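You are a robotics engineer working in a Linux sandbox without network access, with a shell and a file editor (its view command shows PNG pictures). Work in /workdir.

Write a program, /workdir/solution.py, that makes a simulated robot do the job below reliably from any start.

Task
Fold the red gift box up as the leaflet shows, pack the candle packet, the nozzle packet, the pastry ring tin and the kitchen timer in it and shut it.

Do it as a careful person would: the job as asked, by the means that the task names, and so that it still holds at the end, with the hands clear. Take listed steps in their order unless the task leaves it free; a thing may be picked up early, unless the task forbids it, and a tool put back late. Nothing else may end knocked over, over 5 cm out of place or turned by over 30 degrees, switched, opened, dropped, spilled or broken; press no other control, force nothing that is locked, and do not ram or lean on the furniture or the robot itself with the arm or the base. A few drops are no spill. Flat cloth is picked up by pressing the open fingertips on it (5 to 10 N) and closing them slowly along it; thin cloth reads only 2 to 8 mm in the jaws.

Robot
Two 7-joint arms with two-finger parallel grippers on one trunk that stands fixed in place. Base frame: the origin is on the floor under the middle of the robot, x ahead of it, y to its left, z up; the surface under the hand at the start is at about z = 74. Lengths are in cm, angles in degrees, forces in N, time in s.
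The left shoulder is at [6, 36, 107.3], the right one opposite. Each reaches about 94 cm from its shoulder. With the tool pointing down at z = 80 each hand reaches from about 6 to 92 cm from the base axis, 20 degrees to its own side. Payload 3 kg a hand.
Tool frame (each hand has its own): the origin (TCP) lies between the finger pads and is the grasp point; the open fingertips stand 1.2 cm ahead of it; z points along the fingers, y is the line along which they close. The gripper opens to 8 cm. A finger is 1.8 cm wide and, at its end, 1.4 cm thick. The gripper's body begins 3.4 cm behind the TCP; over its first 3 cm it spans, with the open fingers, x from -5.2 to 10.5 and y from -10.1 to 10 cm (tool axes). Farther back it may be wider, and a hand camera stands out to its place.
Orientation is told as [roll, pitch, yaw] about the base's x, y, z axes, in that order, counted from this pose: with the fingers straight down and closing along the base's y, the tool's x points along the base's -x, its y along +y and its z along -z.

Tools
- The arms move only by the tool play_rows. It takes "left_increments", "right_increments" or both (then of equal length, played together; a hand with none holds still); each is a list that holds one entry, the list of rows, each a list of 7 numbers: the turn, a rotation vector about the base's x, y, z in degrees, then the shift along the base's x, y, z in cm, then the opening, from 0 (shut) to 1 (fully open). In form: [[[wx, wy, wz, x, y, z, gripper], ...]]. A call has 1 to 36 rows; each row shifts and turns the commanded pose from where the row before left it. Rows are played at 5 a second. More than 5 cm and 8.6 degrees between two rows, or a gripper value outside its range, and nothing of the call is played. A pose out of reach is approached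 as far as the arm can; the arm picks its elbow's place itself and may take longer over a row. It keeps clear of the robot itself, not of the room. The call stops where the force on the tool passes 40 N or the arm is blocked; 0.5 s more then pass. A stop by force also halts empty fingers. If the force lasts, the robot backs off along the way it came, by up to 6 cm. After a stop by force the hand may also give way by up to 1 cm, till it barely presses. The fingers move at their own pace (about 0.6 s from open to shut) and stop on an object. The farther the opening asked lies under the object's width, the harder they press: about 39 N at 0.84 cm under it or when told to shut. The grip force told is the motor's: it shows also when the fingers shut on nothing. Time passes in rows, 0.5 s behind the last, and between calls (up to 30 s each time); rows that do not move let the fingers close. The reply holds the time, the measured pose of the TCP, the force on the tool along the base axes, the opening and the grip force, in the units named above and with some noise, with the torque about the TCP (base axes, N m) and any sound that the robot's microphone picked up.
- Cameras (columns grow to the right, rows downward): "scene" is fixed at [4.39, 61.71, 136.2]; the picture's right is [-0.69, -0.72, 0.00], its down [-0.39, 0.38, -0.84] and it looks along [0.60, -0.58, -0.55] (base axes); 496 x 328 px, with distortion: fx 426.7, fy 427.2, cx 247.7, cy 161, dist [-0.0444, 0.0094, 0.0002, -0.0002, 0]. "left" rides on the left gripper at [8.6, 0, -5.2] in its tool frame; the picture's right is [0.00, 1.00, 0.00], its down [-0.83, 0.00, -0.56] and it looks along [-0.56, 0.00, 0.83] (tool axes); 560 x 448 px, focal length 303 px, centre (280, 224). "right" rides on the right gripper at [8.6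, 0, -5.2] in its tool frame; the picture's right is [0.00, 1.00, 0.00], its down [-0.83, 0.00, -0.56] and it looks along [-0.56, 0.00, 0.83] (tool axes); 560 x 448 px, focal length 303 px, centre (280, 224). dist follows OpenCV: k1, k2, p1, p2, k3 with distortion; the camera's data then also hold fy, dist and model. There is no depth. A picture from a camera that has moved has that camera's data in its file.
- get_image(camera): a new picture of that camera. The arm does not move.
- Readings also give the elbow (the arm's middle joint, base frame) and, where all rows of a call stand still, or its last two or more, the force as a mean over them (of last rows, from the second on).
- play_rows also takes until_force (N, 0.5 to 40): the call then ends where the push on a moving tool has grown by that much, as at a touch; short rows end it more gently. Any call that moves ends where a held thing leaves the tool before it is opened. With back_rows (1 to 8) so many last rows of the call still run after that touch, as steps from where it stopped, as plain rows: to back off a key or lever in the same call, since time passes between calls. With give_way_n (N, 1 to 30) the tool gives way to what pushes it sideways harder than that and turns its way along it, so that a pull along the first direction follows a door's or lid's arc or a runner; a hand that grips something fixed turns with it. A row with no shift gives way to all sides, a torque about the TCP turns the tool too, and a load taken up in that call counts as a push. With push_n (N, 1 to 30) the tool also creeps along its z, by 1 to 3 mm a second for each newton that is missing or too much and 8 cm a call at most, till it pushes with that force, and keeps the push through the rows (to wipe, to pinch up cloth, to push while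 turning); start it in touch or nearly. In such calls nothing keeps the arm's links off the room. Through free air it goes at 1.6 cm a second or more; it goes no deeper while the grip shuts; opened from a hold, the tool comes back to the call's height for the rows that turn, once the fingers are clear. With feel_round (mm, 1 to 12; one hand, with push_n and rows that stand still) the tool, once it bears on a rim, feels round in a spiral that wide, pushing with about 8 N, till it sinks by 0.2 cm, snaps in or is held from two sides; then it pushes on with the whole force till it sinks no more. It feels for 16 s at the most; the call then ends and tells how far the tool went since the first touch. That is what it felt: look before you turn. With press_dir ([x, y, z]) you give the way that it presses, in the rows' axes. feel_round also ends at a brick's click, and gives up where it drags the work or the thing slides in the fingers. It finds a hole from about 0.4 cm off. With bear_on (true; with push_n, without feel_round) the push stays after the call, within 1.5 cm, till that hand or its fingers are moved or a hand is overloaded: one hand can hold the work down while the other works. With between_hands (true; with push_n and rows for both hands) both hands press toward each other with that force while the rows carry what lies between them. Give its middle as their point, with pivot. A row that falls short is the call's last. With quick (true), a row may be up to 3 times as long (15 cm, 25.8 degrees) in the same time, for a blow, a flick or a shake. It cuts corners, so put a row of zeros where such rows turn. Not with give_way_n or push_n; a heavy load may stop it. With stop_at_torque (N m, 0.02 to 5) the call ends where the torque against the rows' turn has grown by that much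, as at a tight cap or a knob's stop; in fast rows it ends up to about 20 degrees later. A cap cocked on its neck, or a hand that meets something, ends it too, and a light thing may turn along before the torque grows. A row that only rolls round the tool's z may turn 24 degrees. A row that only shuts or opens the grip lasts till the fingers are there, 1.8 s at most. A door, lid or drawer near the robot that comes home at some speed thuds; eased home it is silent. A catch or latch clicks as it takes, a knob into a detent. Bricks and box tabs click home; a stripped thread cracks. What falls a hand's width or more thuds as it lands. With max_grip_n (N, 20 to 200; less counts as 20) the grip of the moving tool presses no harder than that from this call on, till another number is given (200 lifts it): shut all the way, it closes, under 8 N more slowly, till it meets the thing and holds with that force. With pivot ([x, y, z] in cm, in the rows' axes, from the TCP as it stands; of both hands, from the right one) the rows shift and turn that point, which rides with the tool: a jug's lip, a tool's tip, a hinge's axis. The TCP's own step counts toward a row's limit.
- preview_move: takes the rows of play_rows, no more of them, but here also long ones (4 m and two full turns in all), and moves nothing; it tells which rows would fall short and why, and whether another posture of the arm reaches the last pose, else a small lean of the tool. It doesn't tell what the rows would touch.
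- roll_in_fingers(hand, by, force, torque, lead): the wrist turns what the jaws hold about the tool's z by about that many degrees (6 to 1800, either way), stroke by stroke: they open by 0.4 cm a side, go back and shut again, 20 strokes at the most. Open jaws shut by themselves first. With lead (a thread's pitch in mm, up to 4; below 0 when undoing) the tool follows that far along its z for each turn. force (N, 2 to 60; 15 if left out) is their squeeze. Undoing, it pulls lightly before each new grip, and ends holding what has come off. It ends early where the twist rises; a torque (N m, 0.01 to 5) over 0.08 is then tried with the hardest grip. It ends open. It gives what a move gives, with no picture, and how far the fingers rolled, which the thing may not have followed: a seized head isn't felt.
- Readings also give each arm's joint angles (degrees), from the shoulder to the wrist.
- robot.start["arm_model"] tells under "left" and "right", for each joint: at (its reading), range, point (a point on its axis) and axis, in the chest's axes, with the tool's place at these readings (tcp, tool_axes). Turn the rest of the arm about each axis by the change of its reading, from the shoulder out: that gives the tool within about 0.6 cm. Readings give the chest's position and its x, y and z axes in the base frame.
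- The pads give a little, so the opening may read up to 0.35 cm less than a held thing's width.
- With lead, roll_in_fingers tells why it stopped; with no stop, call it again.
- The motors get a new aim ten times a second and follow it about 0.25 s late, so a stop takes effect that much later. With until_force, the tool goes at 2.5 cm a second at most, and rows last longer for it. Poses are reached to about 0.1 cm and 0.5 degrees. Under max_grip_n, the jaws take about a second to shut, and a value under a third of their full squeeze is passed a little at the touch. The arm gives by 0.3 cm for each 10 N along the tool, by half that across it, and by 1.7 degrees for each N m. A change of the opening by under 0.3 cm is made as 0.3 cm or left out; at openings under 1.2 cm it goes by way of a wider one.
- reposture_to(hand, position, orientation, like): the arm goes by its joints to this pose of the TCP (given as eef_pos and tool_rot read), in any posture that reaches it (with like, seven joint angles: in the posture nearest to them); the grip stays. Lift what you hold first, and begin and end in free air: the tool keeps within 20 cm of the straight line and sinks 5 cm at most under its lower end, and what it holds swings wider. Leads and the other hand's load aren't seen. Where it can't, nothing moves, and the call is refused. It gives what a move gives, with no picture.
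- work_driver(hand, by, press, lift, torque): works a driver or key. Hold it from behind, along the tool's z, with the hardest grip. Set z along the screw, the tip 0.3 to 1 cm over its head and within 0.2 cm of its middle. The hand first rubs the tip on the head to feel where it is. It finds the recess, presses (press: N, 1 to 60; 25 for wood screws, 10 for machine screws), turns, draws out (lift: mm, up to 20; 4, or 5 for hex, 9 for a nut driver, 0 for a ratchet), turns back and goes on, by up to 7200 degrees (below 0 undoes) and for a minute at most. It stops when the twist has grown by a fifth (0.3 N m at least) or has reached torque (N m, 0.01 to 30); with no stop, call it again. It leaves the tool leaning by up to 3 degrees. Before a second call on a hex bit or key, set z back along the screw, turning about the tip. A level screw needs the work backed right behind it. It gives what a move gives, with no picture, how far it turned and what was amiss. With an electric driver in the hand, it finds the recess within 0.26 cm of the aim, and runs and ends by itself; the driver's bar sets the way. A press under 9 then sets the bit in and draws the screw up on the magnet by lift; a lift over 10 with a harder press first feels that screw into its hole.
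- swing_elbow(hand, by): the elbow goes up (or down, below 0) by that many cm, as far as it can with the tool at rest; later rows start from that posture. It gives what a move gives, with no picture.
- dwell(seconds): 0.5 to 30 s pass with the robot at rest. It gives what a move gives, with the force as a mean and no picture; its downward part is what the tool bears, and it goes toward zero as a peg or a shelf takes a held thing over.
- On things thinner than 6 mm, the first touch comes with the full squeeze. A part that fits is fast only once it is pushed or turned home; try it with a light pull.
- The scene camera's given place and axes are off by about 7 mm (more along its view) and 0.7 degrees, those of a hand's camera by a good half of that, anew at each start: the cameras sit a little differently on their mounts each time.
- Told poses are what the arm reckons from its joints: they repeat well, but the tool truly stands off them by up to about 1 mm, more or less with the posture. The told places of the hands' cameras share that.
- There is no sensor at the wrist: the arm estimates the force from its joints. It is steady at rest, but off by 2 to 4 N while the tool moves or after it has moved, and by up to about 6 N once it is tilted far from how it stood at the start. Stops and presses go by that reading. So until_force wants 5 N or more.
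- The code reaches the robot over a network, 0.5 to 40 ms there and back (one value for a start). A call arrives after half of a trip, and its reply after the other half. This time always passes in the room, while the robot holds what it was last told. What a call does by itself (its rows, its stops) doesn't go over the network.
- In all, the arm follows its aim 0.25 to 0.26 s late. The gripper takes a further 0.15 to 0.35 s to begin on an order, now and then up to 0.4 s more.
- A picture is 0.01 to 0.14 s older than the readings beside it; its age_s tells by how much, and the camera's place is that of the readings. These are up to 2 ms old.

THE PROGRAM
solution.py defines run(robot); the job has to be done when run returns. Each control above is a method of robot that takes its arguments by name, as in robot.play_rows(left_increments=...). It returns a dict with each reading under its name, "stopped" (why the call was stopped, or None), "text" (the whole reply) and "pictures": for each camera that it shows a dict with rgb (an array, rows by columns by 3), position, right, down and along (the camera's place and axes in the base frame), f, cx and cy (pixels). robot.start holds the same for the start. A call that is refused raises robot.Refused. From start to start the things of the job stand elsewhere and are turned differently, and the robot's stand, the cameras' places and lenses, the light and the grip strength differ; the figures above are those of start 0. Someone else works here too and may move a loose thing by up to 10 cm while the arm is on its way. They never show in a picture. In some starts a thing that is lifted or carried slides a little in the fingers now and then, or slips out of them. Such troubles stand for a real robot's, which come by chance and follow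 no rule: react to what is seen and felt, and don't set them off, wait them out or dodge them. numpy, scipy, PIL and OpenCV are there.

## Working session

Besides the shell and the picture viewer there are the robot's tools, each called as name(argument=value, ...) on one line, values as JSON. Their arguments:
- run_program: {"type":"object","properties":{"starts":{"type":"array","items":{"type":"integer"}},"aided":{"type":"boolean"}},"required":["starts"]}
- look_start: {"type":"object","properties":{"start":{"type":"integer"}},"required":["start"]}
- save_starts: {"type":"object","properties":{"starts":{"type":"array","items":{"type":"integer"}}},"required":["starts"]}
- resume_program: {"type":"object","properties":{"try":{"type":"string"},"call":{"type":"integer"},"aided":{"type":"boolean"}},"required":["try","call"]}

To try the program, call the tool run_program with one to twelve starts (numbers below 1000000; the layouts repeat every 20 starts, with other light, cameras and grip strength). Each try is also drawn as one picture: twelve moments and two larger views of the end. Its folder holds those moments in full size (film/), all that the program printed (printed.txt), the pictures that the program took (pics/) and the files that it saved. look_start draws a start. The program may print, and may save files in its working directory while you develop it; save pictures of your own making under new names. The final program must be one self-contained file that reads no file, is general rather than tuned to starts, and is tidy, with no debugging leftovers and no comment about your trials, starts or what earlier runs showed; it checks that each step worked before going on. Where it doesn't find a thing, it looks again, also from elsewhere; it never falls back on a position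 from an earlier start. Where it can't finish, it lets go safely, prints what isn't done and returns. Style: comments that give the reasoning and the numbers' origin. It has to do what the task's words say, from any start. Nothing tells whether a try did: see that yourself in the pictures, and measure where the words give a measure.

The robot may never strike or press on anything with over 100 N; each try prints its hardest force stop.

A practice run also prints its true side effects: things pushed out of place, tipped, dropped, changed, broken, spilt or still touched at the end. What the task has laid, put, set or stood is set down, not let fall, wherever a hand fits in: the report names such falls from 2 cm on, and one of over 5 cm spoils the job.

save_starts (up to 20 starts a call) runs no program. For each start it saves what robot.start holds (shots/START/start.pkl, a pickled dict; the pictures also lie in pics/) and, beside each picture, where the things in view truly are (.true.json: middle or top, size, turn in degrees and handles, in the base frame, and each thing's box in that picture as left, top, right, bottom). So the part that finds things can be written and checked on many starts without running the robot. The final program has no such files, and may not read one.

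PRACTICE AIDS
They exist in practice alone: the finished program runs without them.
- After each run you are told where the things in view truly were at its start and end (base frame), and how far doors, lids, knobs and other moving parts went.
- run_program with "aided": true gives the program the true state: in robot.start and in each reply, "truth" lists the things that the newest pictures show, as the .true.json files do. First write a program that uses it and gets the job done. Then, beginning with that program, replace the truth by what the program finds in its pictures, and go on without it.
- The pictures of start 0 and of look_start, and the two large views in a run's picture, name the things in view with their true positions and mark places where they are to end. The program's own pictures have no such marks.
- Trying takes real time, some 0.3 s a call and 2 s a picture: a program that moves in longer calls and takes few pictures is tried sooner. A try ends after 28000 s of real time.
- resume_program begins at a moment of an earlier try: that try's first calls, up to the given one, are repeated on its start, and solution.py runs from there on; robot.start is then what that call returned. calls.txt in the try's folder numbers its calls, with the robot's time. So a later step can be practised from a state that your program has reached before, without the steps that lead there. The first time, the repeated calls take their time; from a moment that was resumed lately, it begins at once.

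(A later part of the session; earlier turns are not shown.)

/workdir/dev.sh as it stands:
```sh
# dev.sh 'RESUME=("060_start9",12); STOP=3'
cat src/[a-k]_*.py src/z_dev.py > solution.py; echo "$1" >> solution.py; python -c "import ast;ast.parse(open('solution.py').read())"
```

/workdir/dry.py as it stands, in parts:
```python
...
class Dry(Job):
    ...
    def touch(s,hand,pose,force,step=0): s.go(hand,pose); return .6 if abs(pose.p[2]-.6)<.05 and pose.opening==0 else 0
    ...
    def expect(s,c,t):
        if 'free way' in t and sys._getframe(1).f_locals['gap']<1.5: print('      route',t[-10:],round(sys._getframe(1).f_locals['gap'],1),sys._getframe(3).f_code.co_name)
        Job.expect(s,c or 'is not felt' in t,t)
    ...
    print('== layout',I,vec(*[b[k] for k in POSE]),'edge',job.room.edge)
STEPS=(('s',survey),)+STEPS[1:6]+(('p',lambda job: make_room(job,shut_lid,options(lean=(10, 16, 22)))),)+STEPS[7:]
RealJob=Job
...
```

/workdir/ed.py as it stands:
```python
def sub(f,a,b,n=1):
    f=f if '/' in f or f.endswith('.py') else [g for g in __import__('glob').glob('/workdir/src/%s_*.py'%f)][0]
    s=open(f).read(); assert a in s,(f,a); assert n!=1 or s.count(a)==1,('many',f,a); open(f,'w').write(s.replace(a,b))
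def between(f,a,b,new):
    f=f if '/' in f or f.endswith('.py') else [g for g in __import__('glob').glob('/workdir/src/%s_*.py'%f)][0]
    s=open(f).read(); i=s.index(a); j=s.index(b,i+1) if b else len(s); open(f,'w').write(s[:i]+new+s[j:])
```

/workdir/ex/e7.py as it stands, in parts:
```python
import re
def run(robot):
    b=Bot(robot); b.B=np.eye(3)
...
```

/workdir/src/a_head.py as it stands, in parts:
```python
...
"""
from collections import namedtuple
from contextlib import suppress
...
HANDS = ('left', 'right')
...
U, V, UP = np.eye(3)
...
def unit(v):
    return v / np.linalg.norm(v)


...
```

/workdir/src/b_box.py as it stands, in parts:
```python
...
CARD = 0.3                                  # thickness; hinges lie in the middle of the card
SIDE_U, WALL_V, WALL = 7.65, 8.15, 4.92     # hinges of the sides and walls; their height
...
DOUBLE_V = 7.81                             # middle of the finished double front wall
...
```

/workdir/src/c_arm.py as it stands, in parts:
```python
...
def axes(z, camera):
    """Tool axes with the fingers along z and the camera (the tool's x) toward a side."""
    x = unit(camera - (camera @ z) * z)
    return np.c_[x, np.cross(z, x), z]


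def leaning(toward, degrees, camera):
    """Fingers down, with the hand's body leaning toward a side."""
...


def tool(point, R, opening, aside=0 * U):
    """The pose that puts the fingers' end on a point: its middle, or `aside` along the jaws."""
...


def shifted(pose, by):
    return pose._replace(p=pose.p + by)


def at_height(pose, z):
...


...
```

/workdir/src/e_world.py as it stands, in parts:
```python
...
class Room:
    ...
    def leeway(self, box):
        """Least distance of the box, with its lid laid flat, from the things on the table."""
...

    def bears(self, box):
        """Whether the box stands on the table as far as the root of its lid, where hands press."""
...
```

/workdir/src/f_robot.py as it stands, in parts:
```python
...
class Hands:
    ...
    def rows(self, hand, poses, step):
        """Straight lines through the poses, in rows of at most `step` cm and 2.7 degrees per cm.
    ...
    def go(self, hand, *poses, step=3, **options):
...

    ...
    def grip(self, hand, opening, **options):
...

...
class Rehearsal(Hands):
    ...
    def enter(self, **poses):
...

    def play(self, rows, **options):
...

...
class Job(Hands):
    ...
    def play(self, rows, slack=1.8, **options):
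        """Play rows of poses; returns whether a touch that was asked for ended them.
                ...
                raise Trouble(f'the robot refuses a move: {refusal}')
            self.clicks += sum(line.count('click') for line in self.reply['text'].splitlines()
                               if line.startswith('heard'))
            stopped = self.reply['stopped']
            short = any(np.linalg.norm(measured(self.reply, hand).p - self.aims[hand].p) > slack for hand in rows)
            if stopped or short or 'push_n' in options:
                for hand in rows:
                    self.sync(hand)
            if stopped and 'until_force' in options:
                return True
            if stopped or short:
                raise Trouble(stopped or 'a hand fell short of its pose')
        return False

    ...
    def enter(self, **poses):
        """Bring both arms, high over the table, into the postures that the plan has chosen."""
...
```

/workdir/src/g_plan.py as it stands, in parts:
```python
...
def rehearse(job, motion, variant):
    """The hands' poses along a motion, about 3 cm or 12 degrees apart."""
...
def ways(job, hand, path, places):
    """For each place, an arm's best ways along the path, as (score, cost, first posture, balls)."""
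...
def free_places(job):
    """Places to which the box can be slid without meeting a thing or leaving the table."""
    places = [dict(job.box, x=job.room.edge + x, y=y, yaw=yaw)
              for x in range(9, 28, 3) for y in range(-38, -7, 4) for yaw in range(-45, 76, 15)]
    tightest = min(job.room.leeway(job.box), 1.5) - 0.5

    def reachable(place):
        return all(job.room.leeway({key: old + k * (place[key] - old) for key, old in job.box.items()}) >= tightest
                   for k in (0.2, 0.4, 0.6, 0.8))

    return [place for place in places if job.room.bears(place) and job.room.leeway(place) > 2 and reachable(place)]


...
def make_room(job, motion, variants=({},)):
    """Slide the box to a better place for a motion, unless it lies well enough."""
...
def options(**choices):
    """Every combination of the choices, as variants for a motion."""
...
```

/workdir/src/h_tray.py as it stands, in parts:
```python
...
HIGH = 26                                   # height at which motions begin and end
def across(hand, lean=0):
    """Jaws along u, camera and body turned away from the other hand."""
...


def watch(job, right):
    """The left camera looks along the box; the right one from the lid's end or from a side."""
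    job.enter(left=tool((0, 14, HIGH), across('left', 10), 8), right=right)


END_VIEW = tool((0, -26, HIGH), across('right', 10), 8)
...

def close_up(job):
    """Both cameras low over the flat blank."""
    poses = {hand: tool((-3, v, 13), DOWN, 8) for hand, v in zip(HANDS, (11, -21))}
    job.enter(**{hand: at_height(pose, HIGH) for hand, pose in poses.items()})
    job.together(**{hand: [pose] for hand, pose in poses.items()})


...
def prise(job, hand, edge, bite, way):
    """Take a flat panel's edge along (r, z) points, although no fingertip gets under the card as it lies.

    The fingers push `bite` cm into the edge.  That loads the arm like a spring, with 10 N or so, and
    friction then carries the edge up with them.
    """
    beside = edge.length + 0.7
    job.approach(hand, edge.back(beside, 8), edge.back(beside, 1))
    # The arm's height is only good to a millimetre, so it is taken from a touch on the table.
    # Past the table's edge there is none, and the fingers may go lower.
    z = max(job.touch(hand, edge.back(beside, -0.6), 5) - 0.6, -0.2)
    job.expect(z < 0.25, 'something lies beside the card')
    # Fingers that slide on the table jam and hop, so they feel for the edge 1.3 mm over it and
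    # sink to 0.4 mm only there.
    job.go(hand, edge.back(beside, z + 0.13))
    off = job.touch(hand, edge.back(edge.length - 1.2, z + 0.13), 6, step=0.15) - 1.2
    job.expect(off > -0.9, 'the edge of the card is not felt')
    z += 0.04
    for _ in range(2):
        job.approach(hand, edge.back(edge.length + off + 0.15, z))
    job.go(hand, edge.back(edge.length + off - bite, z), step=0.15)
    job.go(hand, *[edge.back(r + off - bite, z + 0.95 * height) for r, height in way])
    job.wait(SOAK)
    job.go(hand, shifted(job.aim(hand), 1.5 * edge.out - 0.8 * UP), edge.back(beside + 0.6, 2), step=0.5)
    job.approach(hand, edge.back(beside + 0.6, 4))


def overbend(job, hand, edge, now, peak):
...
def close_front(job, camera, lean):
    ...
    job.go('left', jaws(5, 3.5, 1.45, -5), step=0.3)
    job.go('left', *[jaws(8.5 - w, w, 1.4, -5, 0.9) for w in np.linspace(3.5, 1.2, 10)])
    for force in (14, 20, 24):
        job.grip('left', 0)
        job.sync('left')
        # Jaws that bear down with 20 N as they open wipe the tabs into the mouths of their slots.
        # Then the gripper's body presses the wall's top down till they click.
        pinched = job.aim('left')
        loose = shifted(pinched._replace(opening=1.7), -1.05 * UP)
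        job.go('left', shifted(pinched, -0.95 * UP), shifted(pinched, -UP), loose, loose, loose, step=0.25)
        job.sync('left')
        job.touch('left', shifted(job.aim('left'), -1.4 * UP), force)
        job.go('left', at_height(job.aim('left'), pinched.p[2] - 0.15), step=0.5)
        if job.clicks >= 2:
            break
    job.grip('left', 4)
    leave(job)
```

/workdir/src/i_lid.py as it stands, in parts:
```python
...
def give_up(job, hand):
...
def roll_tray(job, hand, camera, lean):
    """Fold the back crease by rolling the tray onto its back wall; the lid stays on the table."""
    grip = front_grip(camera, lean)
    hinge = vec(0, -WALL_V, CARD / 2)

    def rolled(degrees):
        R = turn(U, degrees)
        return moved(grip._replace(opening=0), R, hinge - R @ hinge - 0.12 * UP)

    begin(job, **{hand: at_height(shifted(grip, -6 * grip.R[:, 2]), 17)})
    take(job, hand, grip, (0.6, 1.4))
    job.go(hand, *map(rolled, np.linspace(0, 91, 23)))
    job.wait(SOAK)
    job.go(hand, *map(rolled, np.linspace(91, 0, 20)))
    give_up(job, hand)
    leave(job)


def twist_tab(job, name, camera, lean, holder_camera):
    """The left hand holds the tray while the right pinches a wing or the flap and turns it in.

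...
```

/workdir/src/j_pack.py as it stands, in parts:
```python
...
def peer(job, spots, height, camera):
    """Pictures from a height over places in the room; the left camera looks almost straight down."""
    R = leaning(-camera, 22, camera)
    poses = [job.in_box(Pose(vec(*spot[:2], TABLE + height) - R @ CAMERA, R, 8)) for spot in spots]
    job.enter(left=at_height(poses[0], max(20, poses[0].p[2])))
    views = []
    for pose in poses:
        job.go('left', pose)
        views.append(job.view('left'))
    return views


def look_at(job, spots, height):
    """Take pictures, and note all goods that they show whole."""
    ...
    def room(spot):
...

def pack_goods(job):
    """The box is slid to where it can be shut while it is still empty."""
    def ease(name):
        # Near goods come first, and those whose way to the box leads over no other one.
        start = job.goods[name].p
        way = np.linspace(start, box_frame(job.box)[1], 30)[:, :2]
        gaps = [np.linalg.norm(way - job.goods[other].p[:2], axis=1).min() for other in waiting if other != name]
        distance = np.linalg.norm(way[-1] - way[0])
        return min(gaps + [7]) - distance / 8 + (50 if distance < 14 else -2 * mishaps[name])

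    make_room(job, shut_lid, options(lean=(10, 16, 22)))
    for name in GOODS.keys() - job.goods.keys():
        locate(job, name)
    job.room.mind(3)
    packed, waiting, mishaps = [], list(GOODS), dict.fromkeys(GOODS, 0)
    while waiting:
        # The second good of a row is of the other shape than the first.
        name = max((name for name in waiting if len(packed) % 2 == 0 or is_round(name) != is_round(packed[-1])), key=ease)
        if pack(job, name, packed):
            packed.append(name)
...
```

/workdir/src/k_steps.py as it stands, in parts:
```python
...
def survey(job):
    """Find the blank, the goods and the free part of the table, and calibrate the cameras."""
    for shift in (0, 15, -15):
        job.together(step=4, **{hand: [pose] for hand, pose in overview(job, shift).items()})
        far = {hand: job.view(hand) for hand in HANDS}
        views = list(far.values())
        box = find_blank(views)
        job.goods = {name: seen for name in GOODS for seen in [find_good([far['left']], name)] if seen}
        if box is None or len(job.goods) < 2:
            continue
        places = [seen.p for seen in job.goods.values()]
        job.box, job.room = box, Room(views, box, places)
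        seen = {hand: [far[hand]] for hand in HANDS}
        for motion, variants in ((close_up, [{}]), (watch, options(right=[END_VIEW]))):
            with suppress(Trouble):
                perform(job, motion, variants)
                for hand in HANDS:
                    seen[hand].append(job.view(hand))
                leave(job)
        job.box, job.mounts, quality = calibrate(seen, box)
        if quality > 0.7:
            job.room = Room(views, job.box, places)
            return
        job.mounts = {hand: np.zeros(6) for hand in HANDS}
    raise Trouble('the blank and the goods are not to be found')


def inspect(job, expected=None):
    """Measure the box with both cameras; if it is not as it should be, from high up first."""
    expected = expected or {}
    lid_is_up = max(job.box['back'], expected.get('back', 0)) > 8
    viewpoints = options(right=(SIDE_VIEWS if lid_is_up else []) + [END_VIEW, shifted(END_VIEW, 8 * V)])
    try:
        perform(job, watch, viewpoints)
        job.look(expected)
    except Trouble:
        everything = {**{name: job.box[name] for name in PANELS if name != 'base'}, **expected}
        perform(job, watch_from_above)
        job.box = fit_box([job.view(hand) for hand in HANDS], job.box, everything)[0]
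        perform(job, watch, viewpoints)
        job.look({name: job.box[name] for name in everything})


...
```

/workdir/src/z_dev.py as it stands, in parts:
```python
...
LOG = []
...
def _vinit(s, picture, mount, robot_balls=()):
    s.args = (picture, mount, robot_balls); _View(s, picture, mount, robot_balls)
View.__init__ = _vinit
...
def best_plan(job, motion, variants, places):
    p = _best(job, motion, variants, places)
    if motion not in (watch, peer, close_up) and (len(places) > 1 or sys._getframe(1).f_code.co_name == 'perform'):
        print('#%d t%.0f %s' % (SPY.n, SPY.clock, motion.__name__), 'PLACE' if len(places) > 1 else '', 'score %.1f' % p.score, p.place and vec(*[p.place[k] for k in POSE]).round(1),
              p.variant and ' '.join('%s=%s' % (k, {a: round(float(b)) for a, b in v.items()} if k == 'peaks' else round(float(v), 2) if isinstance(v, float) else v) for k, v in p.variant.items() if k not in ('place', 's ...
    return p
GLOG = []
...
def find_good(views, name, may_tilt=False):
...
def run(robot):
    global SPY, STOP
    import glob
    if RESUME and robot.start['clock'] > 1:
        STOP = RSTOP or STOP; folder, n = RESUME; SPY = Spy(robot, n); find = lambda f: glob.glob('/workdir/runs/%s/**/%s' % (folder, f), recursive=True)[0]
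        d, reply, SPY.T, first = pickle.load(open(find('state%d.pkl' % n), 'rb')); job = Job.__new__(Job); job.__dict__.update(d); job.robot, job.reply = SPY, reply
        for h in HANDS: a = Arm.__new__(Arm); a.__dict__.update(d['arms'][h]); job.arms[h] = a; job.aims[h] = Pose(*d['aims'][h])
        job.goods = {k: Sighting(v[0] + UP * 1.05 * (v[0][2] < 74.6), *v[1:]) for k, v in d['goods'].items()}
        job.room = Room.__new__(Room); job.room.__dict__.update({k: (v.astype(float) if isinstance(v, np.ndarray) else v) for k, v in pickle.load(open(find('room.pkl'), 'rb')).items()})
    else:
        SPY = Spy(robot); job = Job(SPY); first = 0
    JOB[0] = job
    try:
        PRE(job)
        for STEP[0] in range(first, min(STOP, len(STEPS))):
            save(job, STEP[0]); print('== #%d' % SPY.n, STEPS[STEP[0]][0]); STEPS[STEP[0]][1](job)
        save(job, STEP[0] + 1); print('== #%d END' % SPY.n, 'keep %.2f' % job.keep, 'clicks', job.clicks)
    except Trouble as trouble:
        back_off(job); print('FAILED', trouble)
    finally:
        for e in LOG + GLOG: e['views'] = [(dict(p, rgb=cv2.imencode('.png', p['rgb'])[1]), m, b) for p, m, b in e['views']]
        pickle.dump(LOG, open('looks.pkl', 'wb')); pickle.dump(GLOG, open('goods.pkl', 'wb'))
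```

```bash
cd /workdir && cat > /tmp/e1.py <<'EOF'
from ed import *
sub('a','from collections import namedtuple','import re\nfrom collections import namedtuple')
sub('f','''            if stopped and 'until_force' in options:
                return True
''','''            if stopped and 'held thing' in stopped and all(way[-1].opening > 0 for way in rows.values()):
                # Jaws that are not to shut only push the card along, and it may well slide between them.
                done = first + int(re.search(r'row (\\d+)', stopped)[1]) - 1
                return self.play({hand: way[done:] for hand, way in rows.items()}, slack, **options)
            if stopped and 'until_force' in options:
                return True
''')
sub('g','''    return [place for place in places if job.room.bears(place) and job.room.leeway(place) > 2 and reachable(place)]
''','''    places = [place for place in places if job.room.bears(place) and job.room.leeway(place) > 2 and reachable(place)]
    # Both cameras have to get there as well.
    path = rehearse(job, watch, dict(left=FRONT_VIEWS[0], right=END_VIEWS[1]))
    return [place for place, *found in zip(places, *(ways(job, hand, path, places) for hand in HANDS)) if all(found)]
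''')
between('h','def watch(job, right):','def close_up','''def watch(job, left, right):
    """The left camera looks along the box from the front; the right one from the lid's end or a side."""
    job.enter(left=left, right=right)


FRONT_VIEWS = [tool((0, 14, HIGH), across('left', 10), 8), tool((-6, 18, HIGH), leaning(unit(V - U / 3), 22, V), 8)]
END_VIEWS = [tool((0, v, HIGH), across('right', 10), 8) for v in (-26, -18)]
SIDE_VIEWS = [tool((s * u, -13, HIGH), leaning(s * U, lean, s * U), 8)
              for u, lean in ((15, 6), (9, 0)) for s in (-1, 1)]


''')
sub('k',"(watch, options(right=[END_VIEW]))","(watch, options(left=FRONT_VIEWS, right=END_VIEWS))")
sub('k',"viewpoints = options(right=(SIDE_VIEWS if lid_is_up else []) + [END_VIEW, shifted(END_VIEW, 8 * V)])","viewpoints = options(left=FRONT_VIEWS, right=SIDE_VIEWS + END_VIEWS if lid_is_up else END_VIEWS)")
# packing place
sub('j','''def pack_goods(job):
    """The box is slid to where it can be shut while it is still empty."""
''','''def visit_berths(job, camera):
    """Stands for all of the packing when a place is chosen for it."""
    poses = [tool((u, v, 1), axes(-UP, camera * U), 6) for u, v in ((4, -2), (-4, -2), (-4, 3), (4, 3))]
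    job.enter(left=at_height(poses[0], 20))
    job.go('left', *poses)


def pack_goods(job):
''')
sub('j',"    make_room(job, shut_lid, options(lean=(10, 16, 22)))\n","    make_room(job, visit_berths, options(camera=(-1, 1)))\n")
sub('j',"R = leaning(-camera, 22, camera)","R = leaning(-camera, 28, camera)")
sub('j','''            for _ in range(2):
                views = look_at(job, [last - 2 * V, last + 8 * V], 26)
                seen = find_good(views, name, may_tilt=True)
                job.expect(seen, f'the {name} is not there')
                if seen.miss < 0.4 and np.linalg.norm((seen.p - last)[:2]) < 4:
                    job.goods[name] = seen
                    return views
                last = seen.p
''','''            for aside in (8 * V, 5 * V - 5 * U):
                views = look_at(job, [last - 2 * V, last + aside], 26)
                seen = find_good(views, name, may_tilt=True)
                if seen and seen.miss < 0.4 and np.linalg.norm((seen.p - last)[:2]) < 4:
                    job.goods[name] = seen
                    return views
                last = seen.p if seen else last
''')
sub('h','''        loose = shifted(pinched._replace(opening=1.7), -1.05 * UP)
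        job.go('left', shifted(pinched, -0.95 * UP), shifted(pinched, -UP), loose, loose, loose, step=0.25)
''','''        loose = shifted(pinched._replace(opening=1.7), -0.95 * UP)
        with suppress(Trouble):
            job.go('left', shifted(pinched, -0.85 * UP), shifted(pinched, -0.9 * UP), loose, loose, loose, step=0.25)
''')
sub('i','''    job.go(hand, *map(rolled, np.linspace(91, 0, 20)))
    give_up(job, hand)
''','''    job.go(hand, *map(rolled, np.linspace(91, 0, 20)))
    give_up(job, hand)
    # The pinch has drawn the inner wall up by a millimetre; a press on the wall's top seats it again.
    top = tool((0, DOUBLE_V, WALL + CARD), grip.R, 0)
    job.go(hand, *[shifted(top, 3 * UP)] * 4, shifted(top, 1.2 * UP))
    job.touch(hand, shifted(top, -0.6 * UP), 14)
''')
sub('z',"if motion not in (watch, peer, close_up) and","if motion not in (watch, peer, close_up, watch_from_above) and")
EOF
PYTHONPATH=. python /tmp/e1.py && sed -i 's/make_room(job,shut_lid,options(lean=(10, 16, 22)))/make_room(job,visit_berths,options(camera=(-1,1)))/; s/k not in(.place.,.peaks.,.force.,.peak.,.right.)/k not in("place","peaks","force","peak","right","left")/' dry.py && time python dry.py 3 11 17 2>&1 | cut -c1-170
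```

```text
== layout 3 [ 58.8 -26.4 -28. ] edge 40.0
  stand_side   n=1 score 1.8 [ 58.8 -26.4 -28. ] {'side': 'near', 'lean': 22, 'worker': 'right'} 0.4s
  stand_side   n=1 score 2.8 [ 58.8 -26.4 -28. ] {'side': 'near', 'lean': 14, 'worker': 'right'} 0.4s
  stand_side   n=59 score 4.0 [ 55. -38. -15.] {'side': 'near', 'lean': 22, 'worker': 'right'} 5.6s
  slide_box    n=1 score 4.0 [ 58.8 -26.4 -28. ] {'lean': 0, 'camera': 1, 'hand': 'right'} 0.5s
  lift_side    n=1 score 0.0 None None 0.3s
  lift_side    n=59 score 4.0 [ 52. -34.   0.] {'bite': 0, 'side': 'far', 'lean': 22, 'worker': 'right'} 5.7s
  slide_box    n=1 score 4.0 [ 55. -38. -15.] {'lean': 0, 'camera': 1, 'hand': 'right'} 0.5s
  fold_ears    n=1 score 2.9 [ 52. -34.   0.] {'worker': 'left', 'lean': 20, 'tilt': 10} 0.4s
  fold_ears    n=63 score 4.0 [ 52. -34.  15.] {'worker': 'left', 'lean': 20, 'tilt': 0} 2.1s
  slide_box    n=1 score 4.0 [ 52. -34.   0.] {'lean': 0, 'camera': 1, 'hand': 'right'} 0.1s
  twist_tab    n=1 score 0.0 None None 0.4s
  twist_tab    n=110 score 4.0 [ 55. -26.  15.] {'name': 'near wing', 'lean': 64, 'camera': 1, 'holder_camera': -1} 2.9s
  slide_box    n=1 score 4.0 [ 52. -34.  15.] {'lean': 0, 'camera': 1, 'hand': 'right'} 0.1s
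  twist_tab    n=1 score 0.0 None None 0.4s
  twist_tab    n=110 score 4.0 [ 55. -26. -15.] {'name': 'far wing', 'lean': 64, 'camera': -1, 'holder_camera': -1} 7.9s
  slide_box    n=1 score 4.0 [ 55. -26.  15.] {'lean': 0, 'camera': 1, 'hand': 'right'} 0.1s
  stand_wings  n=1 score 0.0 None None 0.3s
  stand_wings  n=126 score 4.0 [ 58. -18. -15.] {'tilt': 13} 4.7s
  slide_box    n=1 score 4.0 [ 55. -26. -15.] {'lean': 0, 'camera': 1, 'hand': 'left'} 0.2s
  shut_lid     n=1 score 0.0 None None 0.5s
  shut_lid     n=131 score 4.0 [ 55. -34. -15.] {'lean': 10} 17.4s
  slide_box    n=1 score 4.0 [ 58. -18. -15.] {'lean': 0, 'camera': 1, 'hand': 'right'} 0.1s
calls 476 time 1089
cpu 87 [0, 0, 0, 0, 0, 0, 0, 0, 0, 0, 0, 0, 0, 0, 0, 0, 0, 2, 1, 2, 0, 0, 0, 2, 1]
== layout 11 [ 55.  -35.5  10.5] edge 35.0
  lift_side    n=1 score 0.0 None None 0.4s
  lift_side    n=30 score 4.0 [ 47. -34.  30.] {'bite': 0, 'side': 'far', 'lean': 22, 'worker': 'left'} 0.7s
  slide_box    n=1 score 4.0 [ 55.  -35.5  10.5] {'lean': 20, 'camera': 1, 'hand': 'right'} 0.5s
  twist_tab    n=1 score 0.0 None None 0.4s
  twist_tab    n=85 score 4.0 [ 50. -26.  15.] {'name': 'near wing', 'lean': 64, 'camera': 1, 'holder_camera': -1} 2.2s
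  slide_box    n=1 score 4.0 [ 47. -34.  30.] {'lean': 20, 'camera': 1, 'hand': 'right'} 0.6s
  twist_tab    n=1 score 0.0 None None 0.4s
  twist_tab    n=85 score 4.0 [ 50. -26. -15.] {'name': 'far wing', 'lean': 64, 'camera': -1, 'holder_camera': -1} 6.0s
  slide_box    n=1 score 4.0 [ 50. -26.  15.] {'lean': 0, 'camera': 1, 'hand': 'left'} 0.1s
  stand_wings  n=1 score 0.0 None None 0.3s
  stand_wings  n=92 score 4.0 [ 44. -26.   0.] {'tilt': 20} 5.5s
  slide_box    n=1 score 4.0 [ 50. -26. -15.] {'lean': 0, 'camera': 1, 'hand': 'left'} 0.1s
  shut_lid     n=1 score 0.0 None None 0.5s
  shut_lid     n=97 score 4.0 [ 56. -34. -15.] {'lean': 10} 10.5s
  slide_box    n=1 score 4.0 [ 44. -26.   0.] {'lean': 20, 'camera': 1, 'hand': 'left'} 0.5s
calls 441 time 1008
cpu 58 [0, 0, 0, 0, 0, 0, 0, 0, 0, 0, 0, 0, 0, 0, 0, 2, 1, 2, 1, 1, 1, 0, 0]
== layout 17 [ 52.1 -30.1 -14.4] edge 40.0
  stand_side   n=15 score 4.0 [ 55. -38. -15.] {'side': 'near', 'lean': 22, 'worker': 'right'} 0.9s
  slide_box    n=1 score 4.0 [ 52.1 -30.1 -14.4] {'lean': 0, 'camera': 1, 'hand': 'right'} 0.1s
  lift_side    n=1 score 0.0 None None 0.4s
  lift_side    n=15 score 4.0 [ 49. -34.   0.] {'bite': 0, 'side': 'far', 'lean': 22, 'worker': 'right'} 1.7s
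  slide_box    n=1 score 4.0 [ 55. -38. -15.] {'lean': 20, 'camera': 1, 'hand': 'left'} 0.5s
  lift_side    n=1 score 2.5 [ 49. -34.   0.] {'bite': 0, 'side': 'far', 'lean': 22, 'worker': 'right'} 0.9s
      route e left arm 0.6 perform
      route  right arm 0.5 twist_tab
  twist_tab    n=1 score 0.0 None None 0.5s
  twist_tab    n=45 score 4.0 [ 49. -26.   0.] {'name': 'far wing', 'lean': 64, 'camera': -1, 'holder_camera': -1} 3.9s
  slide_box    n=1 score 4.0 [ 49. -34.   0.] {'lean': 0, 'camera': 1, 'hand': 'left'} 0.1s
      route  right arm 0.8 twist_tab
  stand_wings  n=1 score 0.0 None None 0.3s
  stand_wings  n=53 score 4.0 [ 49. -22.   0.] {'tilt': 13} 1.8s
  slide_box    n=1 score 4.0 [ 49. -26.   0.] {'lean': 0, 'camera': 1, 'hand': 'left'} 0.1s
  shut_lid     n=1 score 0.0 None None 0.5s
  shut_lid     n=59 score 4.0 [ 55. -34. -15.] {'lean': 10} 7.7s
  slide_box    n=1 score 4.0 [ 49. -22.   0.] {'lean': 0, 'camera': 1, 'hand': 'right'} 0.5s
calls 445 time 1019
cpu 50 [0, 0, 0, 0, 0, 0, 0, 0, 0, 0, 0, 0, 0, 2, 2, 2, 1, 2, 2, 1, 2, 2, 1]
real	3m15.883s
user	3m2.901s
sys	0m1.627s
```

```bash
cd /workdir && cat > /tmp/e2.py <<'EOF'
from ed import *
sub('z',"    s.args = (picture, mount, robot_balls); _View","    s.args = (dict(picture, rgb=cv2.imencode('.png', picture['rgb'])[1]), mount, robot_balls); _View")
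sub('z',"        for e in LOG + GLOG: e['views'] = [(dict(p, rgb=cv2.imencode('.png', p['rgb'])[1]), m, b) for p, m, b in e['views']]\n","")
EOF
PYTHONPATH=. python /tmp/e2.py; cat ex/x3.py | head -20
sh dev.sh 'COUNT=3
close_front=traced(close_front,("far side","front","top","inner"),36)
shut_lid=traced(shut_lid,("back","lid","flap","near wing","far wing"),36)
roll_tray=traced(roll_tray,("top","inner","back"),36)'; df -h /workdir | tail -1; du -sh runs
```

```text
COUNT=3; RSTOP=4; RESUME=("072_start0",339)
lift_side=traced(lift_side,('near side','far side'),36)
lift_front=traced(lift_front,('near side','far side','front','top','inner'),36)
close_front=traced(close_front,('far side','front','top','inner'),36)
/dev/vda        252G  3.2G   78G   4% /
1.7G	runs
```

run_program(starts=[21,24,25,26,28,30,32,33,35,36], aided=true)

```text
start 21: the program ran to its end; ended at 1334 s after 752 calls; force stops 0; side effects: none; picture: runs/075_start21/film.png
truly, at the start (base frame, cm): red gift box middle [47.3, -21.1, 74.1], turned -179.0 degrees; candle packet middle [69.7, 9.6, 75.4], turned -170.0 degrees; red gift box inside top [47.3, -21.3, 74.3], turned -179.0 degrees; nozzle packet middle [54.9, 14.4, 75.4], turned -165.0 degrees; pastry ring tin middle [68.1, 17.2, 75.4], turned 102.0 degrees; kitchen timer middle [56.5, 6.7, 75.4], turned 102.0 degrees; blue t-shirt middle [71.5, 34.9, 76.8], its own corners (two of the hem, then the upper outer ends) [[65.2, 36.7, 74.2], [68.1, 28.0, 74.2], [71.1, 25.3, 74.1], [67.1, 43.2, 74.1]], the middle of its top edge [81.5, 32.8, 74.2], 21% lying open; red gift box left side middle [57.4, -21.0, 74.1], turned to -0.0 degrees (shut 90.0, open 0.0); white goods tray middle [62.1, 11.8, 74.6], turned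 102.0 degrees; red gift box leaflet middle [76.4, -24.2, 87.3], turned -79.0 degrees; red gift box left front ear middle [57.3, -10.3, 74.1], turned to -0.0 degrees (shut 90.0, open 0.0); red gift box left back ear middle [57.5, -31.6, 74.1], turned to 0.0 degrees (shut 90.0, open 0.0); red gift box front wall middle [47.2, -10.5, 74.1], turned to -0.0 degrees (shut 90.0, open 0.0); red gift box back wall middle [47.4, -31.8, 74.1], turned to -0.0 degrees (shut 90.0, open 0.0); red gift box wall top middle [47.2, -7.7, 74.1], turned to -0.0 degrees (shut 90.0, open 0.0); red gift box right side middle [37.2, -21.2, 74.1], turned to -0.0 degrees (shut 90.0, open 0.0)
truly, at the end (base frame, cm): red gift box wall top middle [53.3, -22.3, 79.1], turned to 85.7 degrees (shut 90.0, open 0.0); red gift box front wall middle [53.4, -21.9, 76.6], turned to 89.4 degrees (shut 90.0, open 0.0); red gift box inner wall middle [53.2, -22.6, 76.7], turned to 93.4 degrees (shut 90.0, open 0.0); red gift box lid flap middle [53.1, -23.1, 76.6], turned to 85.7 degrees (shut 90.0, open 0.0); red gift box lid middle [51.1, -30.5, 78.8], turned to 94.0 degrees (shut 90.0, open 0.0); red gift box left back ear middle [53.9, -38.7, 76.6], turned to 89.5 degrees (shut 90.0, open 0.0); red gift box left lid wing middle [58.1, -32.2, 76.9], turned to 89.3 degrees (shut 90.0, open 0.0); red gift box left side middle [58.7, -31.9, 76.6], turned to 89.5 degrees (shut 90.0, open 0.0); red gift box right lid wing middle [44.2, -28.4, 76.9], turned to 90.1 degrees (shut 90.0, open 0.0); red gift box right side middle [43.9, -27.8, 76.6], turned to 90.0 degrees (shut 90.0, open 0.0); red gift box back wall middle [49.1, -37.8, 76.6], turned to 87.5 degrees (shut 90.0, open 0.0); red gift box leaflet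 middle [76.4, -26.5, 87.3], turned -77.0 degrees
truly, parts that move: red gift box left side turns from 90 (shut) to 0 (open) degrees: -0 at the start, -0 to 147.5 on the way, 89.5 at the end; red gift box left front ear turns from 90 (shut) to 0 (open) degrees: -0 at the start, -26 to 135 on the way, 89.6 at the end; red gift box left back ear turns from 90 (shut) to 0 (open) degrees: 0 at the start, -26.4 to 140.8 on the way, 89.5 at the end; red gift box front wall turns from 90 (shut) to 0 (open) degrees: -0 at the start, -0 to 90.7 on the way, 89.4 at the end; red gift box back wall turns from 90 (shut) to 0 (open) degrees: -0 at the start, -0.2 to 90.5 on the way, 87.5 at the end; red gift box wall top turns from 90 (shut) to 0 (open) degrees: -0 at the start, -0.2 to 97.7 on the way, 85.7 at the end; red gift box right side turns from 90 (shut) to 0 (open) degrees: -0 at the start, -0 to 144.8 on the way, 90 at the end; red gift box right back ear turns from 90 (shut) to 0 (open) degrees: 0 at the start, -19.1 to 141.1 on the way, 89.4 at the end
== #752 END keep 0.57 clicks 2

start 24: the program ran to its end; ended at 1372 s after 755 calls; force stops 0; side effects: none; picture: runs/075_start24/film.png
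truly, at the start (base frame, cm): red gift box middle [47.5, -12.7, 74.1], turned 168.0 degrees; candle packet middle [47.8, 28.7, 75.4], turned -88.0 degrees; red gift box inside top [47.5, -12.9, 74.3], turned 168.0 degrees; nozzle packet middle [41.1, 14.6, 75.4], turned -83.0 degrees; pastry ring tin middle [40.1, 28.1, 75.4], turned -176.0 degrees; kitchen timer middle [48.9, 15.2, 75.4], turned -176.0 degrees; red gift box left side middle [57.4, -14.8, 74.1], turned to -0.0 degrees (shut 90.0, open 0.0); red gift box left front ear middle [59.7, -4.3, 74.1], turned to -0.0 degrees (shut 90.0, open 0.0); red gift box front wall middle [49.7, -2.3, 74.1], turned to -0.0 degrees (shut 90.0, open 0.0); red gift box left back ear middle [55.2, -25.1, 74.1], turned to 0.0 degrees (shut 90.0, open 0.0); red gift box wall top middle [50.3, 0.4, 74.1], turned to -0.0 degrees (shut 90.0, open 0.0); red gift box leaflet middle [82.6, -13.3, 87.3], turned -77.0 degrees; red gift box inner wall middle [50.9, 3.1, 74.1], turned to 0.0 degrees (shut 90.0, open 0.0); red gift box back wall middle [45.3, -23.1, 74.1], turned to -0.0 degrees (shut 90.0, open 0.0); white goods tray middle [44.6, 21.4, 74.6], turned -176.0 degrees; red gift box right side middle [37.6, -10.6, 74.1], turned to -0.0 degrees (shut 90.0, open 0.0)
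truly, at the end (base frame, cm): red gift box wall top middle [49.2, -13.8, 79.1], turned to 84.3 degrees (shut 90.0, open 0.0); red gift box front wall middle [49.2, -13.4, 76.6], turned to 89.4 degrees (shut 90.0, open 0.0); red gift box inner wall middle [49.2, -14.1, 76.7], turned to 94.8 degrees (shut 90.0, open 0.0); red gift box lid flap middle [49.2, -14.6, 76.7], turned to 86.1 degrees (shut 90.0, open 0.0); red gift box lid middle [49.2, -22.3, 78.9], turned to 93.6 degrees (shut 90.0, open 0.0); red gift box left back ear middle [54.1, -29.5, 76.6], turned to 89.4 degrees (shut 90.0, open 0.0); red gift box left lid wing middle [56.4, -22.1, 77.0], turned to 90.9 degrees (shut 90.0, open 0.0); red gift box left side middle [56.9, -21.6, 76.6], turned to 89.4 degrees (shut 90.0, open 0.0); red gift box right lid wing middle [42.0, -22.0, 77.0], turned to 90.1 degrees (shut 90.0, open 0.0); red gift box back wall middle [49.2, -29.9, 76.6], turned to 87.5 degrees (shut 90.0, open 0.0); red gift box right side middle [41.6, -21.6, 76.6], turned to 90.1 degrees (shut 90.0, open 0.0); red gift box leaflet middle [82.6, -13.3, 87.3], turned -77.0 degrees; white goods tray middle [44.6, 21.4, 74.6], turned -176.0 degrees
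truly, parts that move: red gift box left side turns from 90 (shut) to 0 (open) degrees: -0 at the start, -0 to 144.6 on the way, 89.4 at the end; red gift box left front ear turns from 90 (shut) to 0 (open) degrees: -0 at the start, -18.3 to 133.7 on the way, 89.6 at the end; red gift box front wall turns from 90 (shut) to 0 (open) degrees: -0 at the start, -0 to 91.1 on the way, 89.4 at the end; red gift box left back ear turns from 90 (shut) to 0 (open) degrees: 0 at the start, -18.6 to 147.1 on the way, 89.4 at the end; red gift box wall top turns from 90 (shut) to 0 (open) degrees: -0 at the start, -0.1 to 98.2 on the way, 84.3 at the end; red gift box inner wall turns from 90 (shut) to 0 (open) degrees: 0 at the start, -1.5 to 105 on the way, 94.8 at the end; red gift box back wall turns from 90 (shut) to 0 (open) degrees: -0 at the start, -0.2 to 90.5 on the way, 87.5 at the end; red gift box right side turns from 90 (shut) to 0 (open) degrees: -0 at the start, -0 to 145 on the way, 90.1 at the end
== #755 END keep 0.56 clicks 2

start 25: the program ran to its end; ended at 1187 s after 661 calls; force stops 0; side effects: none; picture: runs/075_start25/film.png
truly, at the start (base frame, cm): red gift box middle [53.0, -16.0, 74.1], turned -165.0 degrees; candle packet middle [72.7, 13.3, 75.4], turned 179.0 degrees; red gift box inside top [53.0, -16.2, 74.3], turned -165.0 degrees; nozzle packet middle [59.0, 20.9, 75.4], turned -176.0 degrees; pastry ring tin middle [72.5, 21.1, 75.4], turned 91.0 degrees; kitchen timer middle [59.2, 13.1, 75.4], turned 91.0 degrees; red gift box left side middle [62.7, -13.4, 74.1], turned to -0.0 degrees (shut 90.0, open 0.0); red gift box left back ear middle [65.5, -23.6, 74.1], turned to 0.0 degrees (shut 90.0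, open 0.0); red gift box back wall middle [55.8, -26.3, 74.1], turned to -0.0 degrees (shut 90.0, open 0.0); red gift box left front ear middle [59.9, -3.0, 74.1], turned to -0.0 degrees (shut 90.0, open 0.0); red gift box front wall middle [50.2, -5.8, 74.1], turned to -0.0 degrees (shut 90.0, open 0.0); red gift box left lid wing middle [67.2, -34.0, 74.1], turned to 0.0 degrees (shut 90.0, open 0.0); red gift box leaflet middle [87.3, -21.4, 87.3], turned -82.0 degrees; white goods tray middle [65.6, 17.0, 74.6], turned 91.0 degrees; red gift box right side middle [43.2, -18.7, 74.1], turned to -0.0 degrees (shut 90.0, open 0.0); red gift box lid middle [58.4, -36.0, 74.1], turned to 0.0 degrees (shut 90.0, open 0.0)
truly, at the end (base frame, cm): red gift box wall top middle [49.1, -5.2, 79.1], turned to 86.2 degrees (shut 90.0, open 0.0); red gift box front wall middle [49.1, -4.8, 76.6], turned to 89.4 degrees (shut 90.0, open 0.0); red gift box lid flap middle [49.1, -6.0, 76.8], turned to 86.4 degrees (shut 90.0, open 0.0); red gift box inner wall middle [49.1, -5.5, 76.7], turned to 92.9 degrees (shut 90.0, open 0.0); red gift box lid middle [49.2, -13.7, 78.9], turned to 93.3 degrees (shut 90.0, open 0.0); red gift box left back ear middle [54.2, -20.8, 76.6], turned to 89.5 degrees (shut 90.0, open 0.0); red gift box left lid wing middle [56.3, -13.4, 77.0], turned to 92.2 degrees (shut 90.0, open 0.0); red gift box left side middle [56.9, -12.9, 76.6], turned to 89.4 degrees (shut 90.0, open 0.0); red gift box right lid wing middle [42.1, -13.5, 77.0], turned to 92.7 degrees (shut 90.0, open 0.0); red gift box right side middle [41.6, -13.1, 76.6], turned to 90.0 degrees (shut 90.0, open 0.0); red gift box back wall middle [49.3, -21.3, 76.6], turned to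 87.5 degrees (shut 90.0, open 0.0); red gift box leaflet middle [87.3, -21.4, 87.3], turned -82.0 degrees; white goods tray middle [65.6, 17.1, 74.6], turned 91.0 degrees
truly, parts that move: red gift box left side turns from 90 (shut) to 0 (open) degrees: -0 at the start, -0 to 144.3 on the way, 89.4 at the end; red gift box left back ear turns from 90 (shut) to 0 (open) degrees: 0 at the start, -17.8 to 142.4 on the way, 89.5 at the end; red gift box back wall turns from 90 (shut) to 0 (open) degrees: -0 at the start, -0.1 to 90.5 on the way, 87.5 at the end; red gift box left front ear turns from 90 (shut) to 0 (open) degrees: -0 at the start, -17.5 to 135.3 on the way, 89.6 at the end; red gift box front wall turns from 90 (shut) to 0 (open) degrees: -0 at the start, -0 to 91.5 on the way, 89.4 at the end; red gift box left lid wing turns from 90 (shut) to 0 (open) degrees: 0 at the start, 0 to 158.8 on the way, 92.2 at the end; red gift box right side turns from 90 (shut) to 0 (open) degrees: -0 at the start, -0 to 145.8 on the way, 90 at the end; red gift box lid turns from 90 (shut) to 0 (open) degrees: 0 at the start, -2.3 to 93.3 on the way, 93.3 at the end
== #661 END keep 0.56 clicks 2

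start 26: the program ran to its end; ended at 1277 s after 724 calls; force stops 2, the hardest at 66 N; side effects: none; picture: runs/075_start26/film.png
truly, at the start (base frame, cm): red gift box middle [57.9, -25.4, 74.1], turned 156.0 degrees; candle packet middle [77.2, 4.0, 75.4], turned 170.0 degrees; red gift box inside top [57.8, -25.6, 74.3], turned 156.0 degrees; nozzle packet middle [64.9, 13.5, 75.4], turned 175.0 degrees; pastry ring tin middle [78.3, 11.8, 75.4], turned 82.0 degrees; kitchen timer middle [63.9, 5.8, 75.4], turned 82.0 degrees; white goods tray middle [70.8, 8.7, 74.6], turned 82.0 degrees; red gift box right back ear middle [44.4, -31.0, 74.1], turned to 0.0 degrees (shut 90.0, open 0.0); red gift box right side middle [48.7, -21.3, 74.1], turned to -0.0 degrees (shut 90.0, open 0.0); red gift box back wall middle [53.5, -35.1, 74.1], turned to -0.0 degrees (shut 90.0, open 0.0); blue t-shirt middle [86.5, 35.0, 76.8], its own corners (two of the hem, then the upper outer ends) [[80.2, 36.8, 74.2], [83.1, 28.0, 74.2], [86.1, 25.3, 74.1], [82.1, 43.2, 74.1]], the middle of its top edge [96.5, 32.8, 74.2], 20% lying open; red gift box right lid wing middle [41.0, -40.9, 74.1], turned to 0.0 degrees (shut 90.0, open 0.0); red gift box lid middle [49.4, -44.4, 74.1], turned to -0.0 degrees (shut 90.0, open 0.0); red gift box right front ear middle [53.1, -11.5, 74.1], turned to -0.0 degrees (shut 90.0, open 0.0); red gift box front wall middle [62.2, -15.7, 74.1], turned to -0.0 degrees (shut 90.0, open 0.0); red gift box left back ear middle [62.8, -39.2, 74.1], turned to 0.0 degrees (shut 90.0, open 0.0)
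truly, at the end (base frame, cm): red gift box wall top middle [54.0, -9.0, 79.1], turned to 84.5 degrees (shut 90.0, open 0.0); red gift box front wall middle [53.9, -8.7, 76.6], turned to 89.4 degrees (shut 90.0, open 0.0); red gift box lid flap middle [54.0, -9.9, 76.9], turned to 86.5 degrees (shut 90.0, open 0.0); red gift box inner wall middle [54.0, -9.4, 76.7], turned to 94.6 degrees (shut 90.0, open 0.0); red gift box lid middle [54.3, -17.6, 79.0], turned to 93.2 degrees (shut 90.0, open 0.0); red gift box right back ear middle [49.7, -24.9, 76.6], turned to 89.4 degrees (shut 90.0, open 0.0); red gift box right lid wing middle [47.1, -17.6, 77.1], turned to 90.6 degrees (shut 90.0, open 0.0); red gift box left lid wing middle [61.4, -17.0, 77.1], turned to 91.1 degrees (shut 90.0, open 0.0); red gift box right side middle [46.6, -17.2, 76.6], turned to 90.2 degrees (shut 90.0, open 0.0); red gift box left side middle [61.9, -16.6, 76.6], turned to 89.3 degrees (shut 90.0, open 0.0); red gift box back wall middle [54.6, -25.2, 76.6], turned to 87.5 degrees (shut 90.0, open 0.0); white goods tray middle [70.8, 8.7, 74.6], turned 82.0 degrees
truly, parts that move: red gift box right back ear turns from 90 (shut) to 0 (open) degrees: 0 at the start, -25.6 to 149.7 on the way, 89.4 at the end; red gift box right side turns from 90 (shut) to 0 (open) degrees: -0 at the start, -0 to 147.2 on the way, 90.2 at the end; red gift box back wall turns from 90 (shut) to 0 (open) degrees: -0 at the start, -0.2 to 90.6 on the way, 87.5 at the end; red gift box right lid wing turns from 90 (shut) to 0 (open) degrees: 0 at the start, 0 to 156 on the way, 90.6 at the end; red gift box lid turns from 90 (shut) to 0 (open) degrees: -0 at the start, -2.7 to 93.2 on the way, 93.2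 at the end; red gift box right front ear turns from 90 (shut) to 0 (open) degrees: -0 at the start, -9.4 to 137.8 on the way, 89.6 at the end; red gift box front wall turns from 90 (shut) to 0 (open) degrees: -0 at the start, -0 to 90.7 on the way, 89.4 at the end; red gift box left back ear turns from 90 (shut) to 0 (open) degrees: 0 at the start, -28 to 141.5 on the way, 89.5 at the end
lift_side broken off: stopped in row 10 (left hand): the force on the tool passed its limit at 40 N (the readings are from after the stop); the comman
== #724 END keep 0.56 clicks 2

start 28: the program ran to its end; ended at 1372 s after 763 calls; force stops 1, the hardest at 40 N; side effects: none; picture: runs/075_start28/film.png
truly, at the start (base frame, cm): red gift box middle [50.4, -20.4, 74.1], turned -152.0 degrees; candle packet middle [40.9, 17.0, 75.4], turned -2.0 degrees; red gift box inside top [50.5, -20.6, 74.3], turned -152.0 degrees; nozzle packet middle [54.4, 9.3, 75.4], turned 3.0 degrees; pastry ring tin middle [40.9, 9.2, 75.4], turned -90.0 degrees; kitchen timer middle [54.4, 17.1, 75.4], turned -90.0 degrees; blue t-shirt middle [71.5, 39.9, 76.8], its own corners (two of the hem, then the upper outer ends) [[65.2, 41.7, 74.2], [68.1, 33.0, 74.2], [71.1, 30.3, 74.1], [67.1, 48.2, 74.1]], the middle of its top edge [81.5, 37.8, 74.2], 20% lying open; red gift box left side middle [59.3, -15.6, 74.1], turned to -0.0 degrees (shut 90.0, open 0.0); red gift box left back ear middle [64.3, -25.0, 74.1], turned to 0.0 degrees (shut 90.0, open 0.0); red gift box leaflet middle [79.4, -13.8, 87.3], turned -83.0 degrees; red gift box back wall middle [55.4, -29.8, 74.1], turned to -0.0 degrees (shut 90.0, open 0.0); red gift box left front ear middle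 [54.2, -6.2, 74.1], turned to -0.0 degrees (shut 90.0, open 0.0); red gift box front wall middle [45.3, -11.1, 74.1], turned to -0.0 degrees (shut 90.0, open 0.0); red gift box right side middle [41.5, -25.2, 74.1], turned to -0.0 degrees (shut 90.0, open 0.0); red gift box wall top middle [44.0, -8.6, 74.1], turned to -0.0 degrees (shut 90.0, open 0.0); red gift box right back ear middle [46.5, -34.5, 74.1], turned to 0.0 degrees (shut 90.0, open 0.0)
truly, at the end (base frame, cm): red gift box wall top middle [53.2, -18.2, 79.1], turned to 85.0 degrees (shut 90.0, open 0.0); red gift box front wall middle [53.3, -17.9, 76.6], turned to 89.4 degrees (shut 90.0, open 0.0); red gift box inner wall middle [53.1, -18.6, 76.7], turned to 94.1 degrees (shut 90.0, open 0.0); red gift box lid flap middle [53.0, -19.0, 76.7], turned to 86.0 degrees (shut 90.0, open 0.0); red gift box lid middle [51.0, -26.5, 78.9], turned to 93.8 degrees (shut 90.0, open 0.0); red gift box left back ear middle [53.9, -34.7, 76.6], turned to 89.5 degrees (shut 90.0, open 0.0); red gift box left lid wing middle [58.0, -28.1, 77.0], turned to 90.7 degrees (shut 90.0, open 0.0); red gift box left side middle [58.6, -27.8, 76.6], turned to 89.4 degrees (shut 90.0, open 0.0); red gift box right lid wing middle [44.1, -24.4, 77.0], turned to 90.3 degrees (shut 90.0, open 0.0); red gift box back wall middle [49.1, -33.8, 76.6], turned to 87.5 degrees (shut 90.0, open 0.0); red gift box right side middle [43.8, -23.9, 76.6], turned to 90.0 degrees (shut 90.0, open 0.0); red gift box leaflet middle [79.4, -13.8, 87.3], turned -83.0 degrees; white goods tray middle [47.8, 13.1, 74.6], turned -90.0 degrees
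truly, parts that move: red gift box left side turns from 90 (shut) to 0 (open) degrees: -0 at the start, -0 to 145 on the way, 89.4 at the end; red gift box left back ear turns from 90 (shut) to 0 (open) degrees: 0 at the start, -19.4 to 141.3 on the way, 89.5 at the end; red gift box back wall turns from 90 (shut) to 0 (open) degrees: -0 at the start, -0.1 to 90.5 on the way, 87.5 at the end; red gift box left front ear turns from 90 (shut) to 0 (open) degrees: -0 at the start, -5.6 to 133.8 on the way, 89.6 at the end; red gift box front wall turns from 90 (shut) to 0 (open) degrees: -0 at the start, -0.1 to 91.5 on the way, 89.4 at the end; red gift box right side turns from 90 (shut) to 0 (open) degrees: -0 at the start, -0 to 144.8 on the way, 90 at the end; red gift box wall top turns from 90 (shut) to 0 (open) degrees: -0 at the start, -0.2 to 97.6 on the way, 85 at the end; red gift box right back ear turns from 90 (shut) to 0 (open) degrees: 0 at the start, -19.4 to 144.6 on the way, 89.4 at the end
lift_side broken off: stopped in row 13 (left hand): the force on the tool passed its limit at 40 N (the readings are from after the stop); the comman
packing the kitchen timer: the left jaws read 0.03 cm
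== #763 END keep 0.56 clicks 2

start 30: the program crashed; ended at 498 s after 280 calls; force stops 0; side effects: gift front is still touched; gift inner is still touched; picture: runs/075_start30/film.png
truly, at the start (base frame, cm): red gift box middle [58.5, -26.3, 74.1], turned -170.0 degrees; candle packet middle [52.3, 11.2, 75.4], turned 10.0 degrees; red gift box inside top [58.5, -26.4, 74.3], turned -170.0 degrees; nozzle packet middle [67.2, 6.5, 75.4], turned 15.0 degrees; pastry ring tin middle [54.0, 3.6, 75.4], turned -78.0 degrees; kitchen timer middle [65.5, 14.1, 75.4], turned -78.0 degrees; white goods tray middle [60.0, 9.0, 74.6], turned -78.0 degrees; red gift box right side middle [48.5, -28.0, 74.1], turned to -0.0 degrees (shut 90.0, open 0.0); red gift box right front ear middle [46.7, -17.4, 74.1], turned to -0.0 degrees (shut 90.0, open 0.0); blue t-shirt middle [81.5, 34.9, 76.8], its own corners (two of the hem, then the upper outer ends) [[75.2, 36.7, 74.2], [78.1, 28.0, 74.2], [81.1, 25.3, 74.1], [77.1, 43.2, 74.1]], the middle of its top edge [91.5, 32.8, 74.2], 20% lying open; red gift box right back ear middle [50.4, -38.4, 74.1], turned to 0.0 degrees (shut 90.0, open 0.0); red gift box front wall middle [56.7, -15.8, 74.1], turned to -0.0 degrees (shut 90.0, open 0.0); red gift box back wall middle [60.3, -36.7, 74.1], turned to -0.0 degrees (shut 90.0, open 0.0); red gift box wall top middle [56.2, -13.1, 74.1], turned to -0.0 degrees (shut 90.0, open 0.0); red gift box inner wall middle [55.7, -10.3, 74.1], turned to 0.0 degrees (shut 90.0, open 0.0); red gift box left side middle [68.5, -24.5, 74.1], turned to -0.0 degrees (shut 90.0, open 0.0)
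truly, at the end (base frame, cm): red gift box middle [54.8, -26.0, 74.4], turned -150.0 degrees; candle packet middle [52.3, 11.2, 75.4], turned 10.0 degrees; red gift box inside top [54.9, -26.2, 74.6], turned -150.0 degrees; nozzle packet middle [67.2, 6.5, 75.4], turned 15.0 degrees; pastry ring tin middle [54.0, 3.6, 75.4], turned -78.0 degrees; kitchen timer middle [65.5, 14.1, 75.4], turned -78.0 degrees; red gift box left front ear middle [55.0, -16.9, 77.2], turned to 89.5 degrees (shut 90.0, open 0.0); red gift box front wall middle [50.7, -19.0, 77.1], turned to 89.2 degrees (shut 90.0, open 0.0); red gift box inner wall middle [51.2, -19.8, 77.3], turned to 100.3 degrees (shut 90.0, open 0.0); red gift box wall top middle [50.9, -19.3, 79.6], turned to 72.2 degrees (shut 90.0, open 0.0); red gift box left side middle [61.5, -22.2, 76.9], turned to 88.3 degrees (shut 90.0, open 0.0); red gift box back wall middle [60.1, -35.2, 74.2], turned to 0.9 degrees (shut 90.0, open 0.0); red gift box lid middle [65.2, -43.9, 74.1], turned to 0.6 degrees (shut 90.0, open 0.0); red gift box right back ear middle [54.6, -35.6, 76.7], turned to 84.1 degrees (shut 90.0, open 0.0); red gift box left back ear middle [63.2, -30.7, 76.7], turned to 82.1 degrees (shut 90.0, open 0.0); red gift box right front ear middle [46.7, -21.7, 77.2], turned to 89.6 degrees (shut 90.0, open 0.0)
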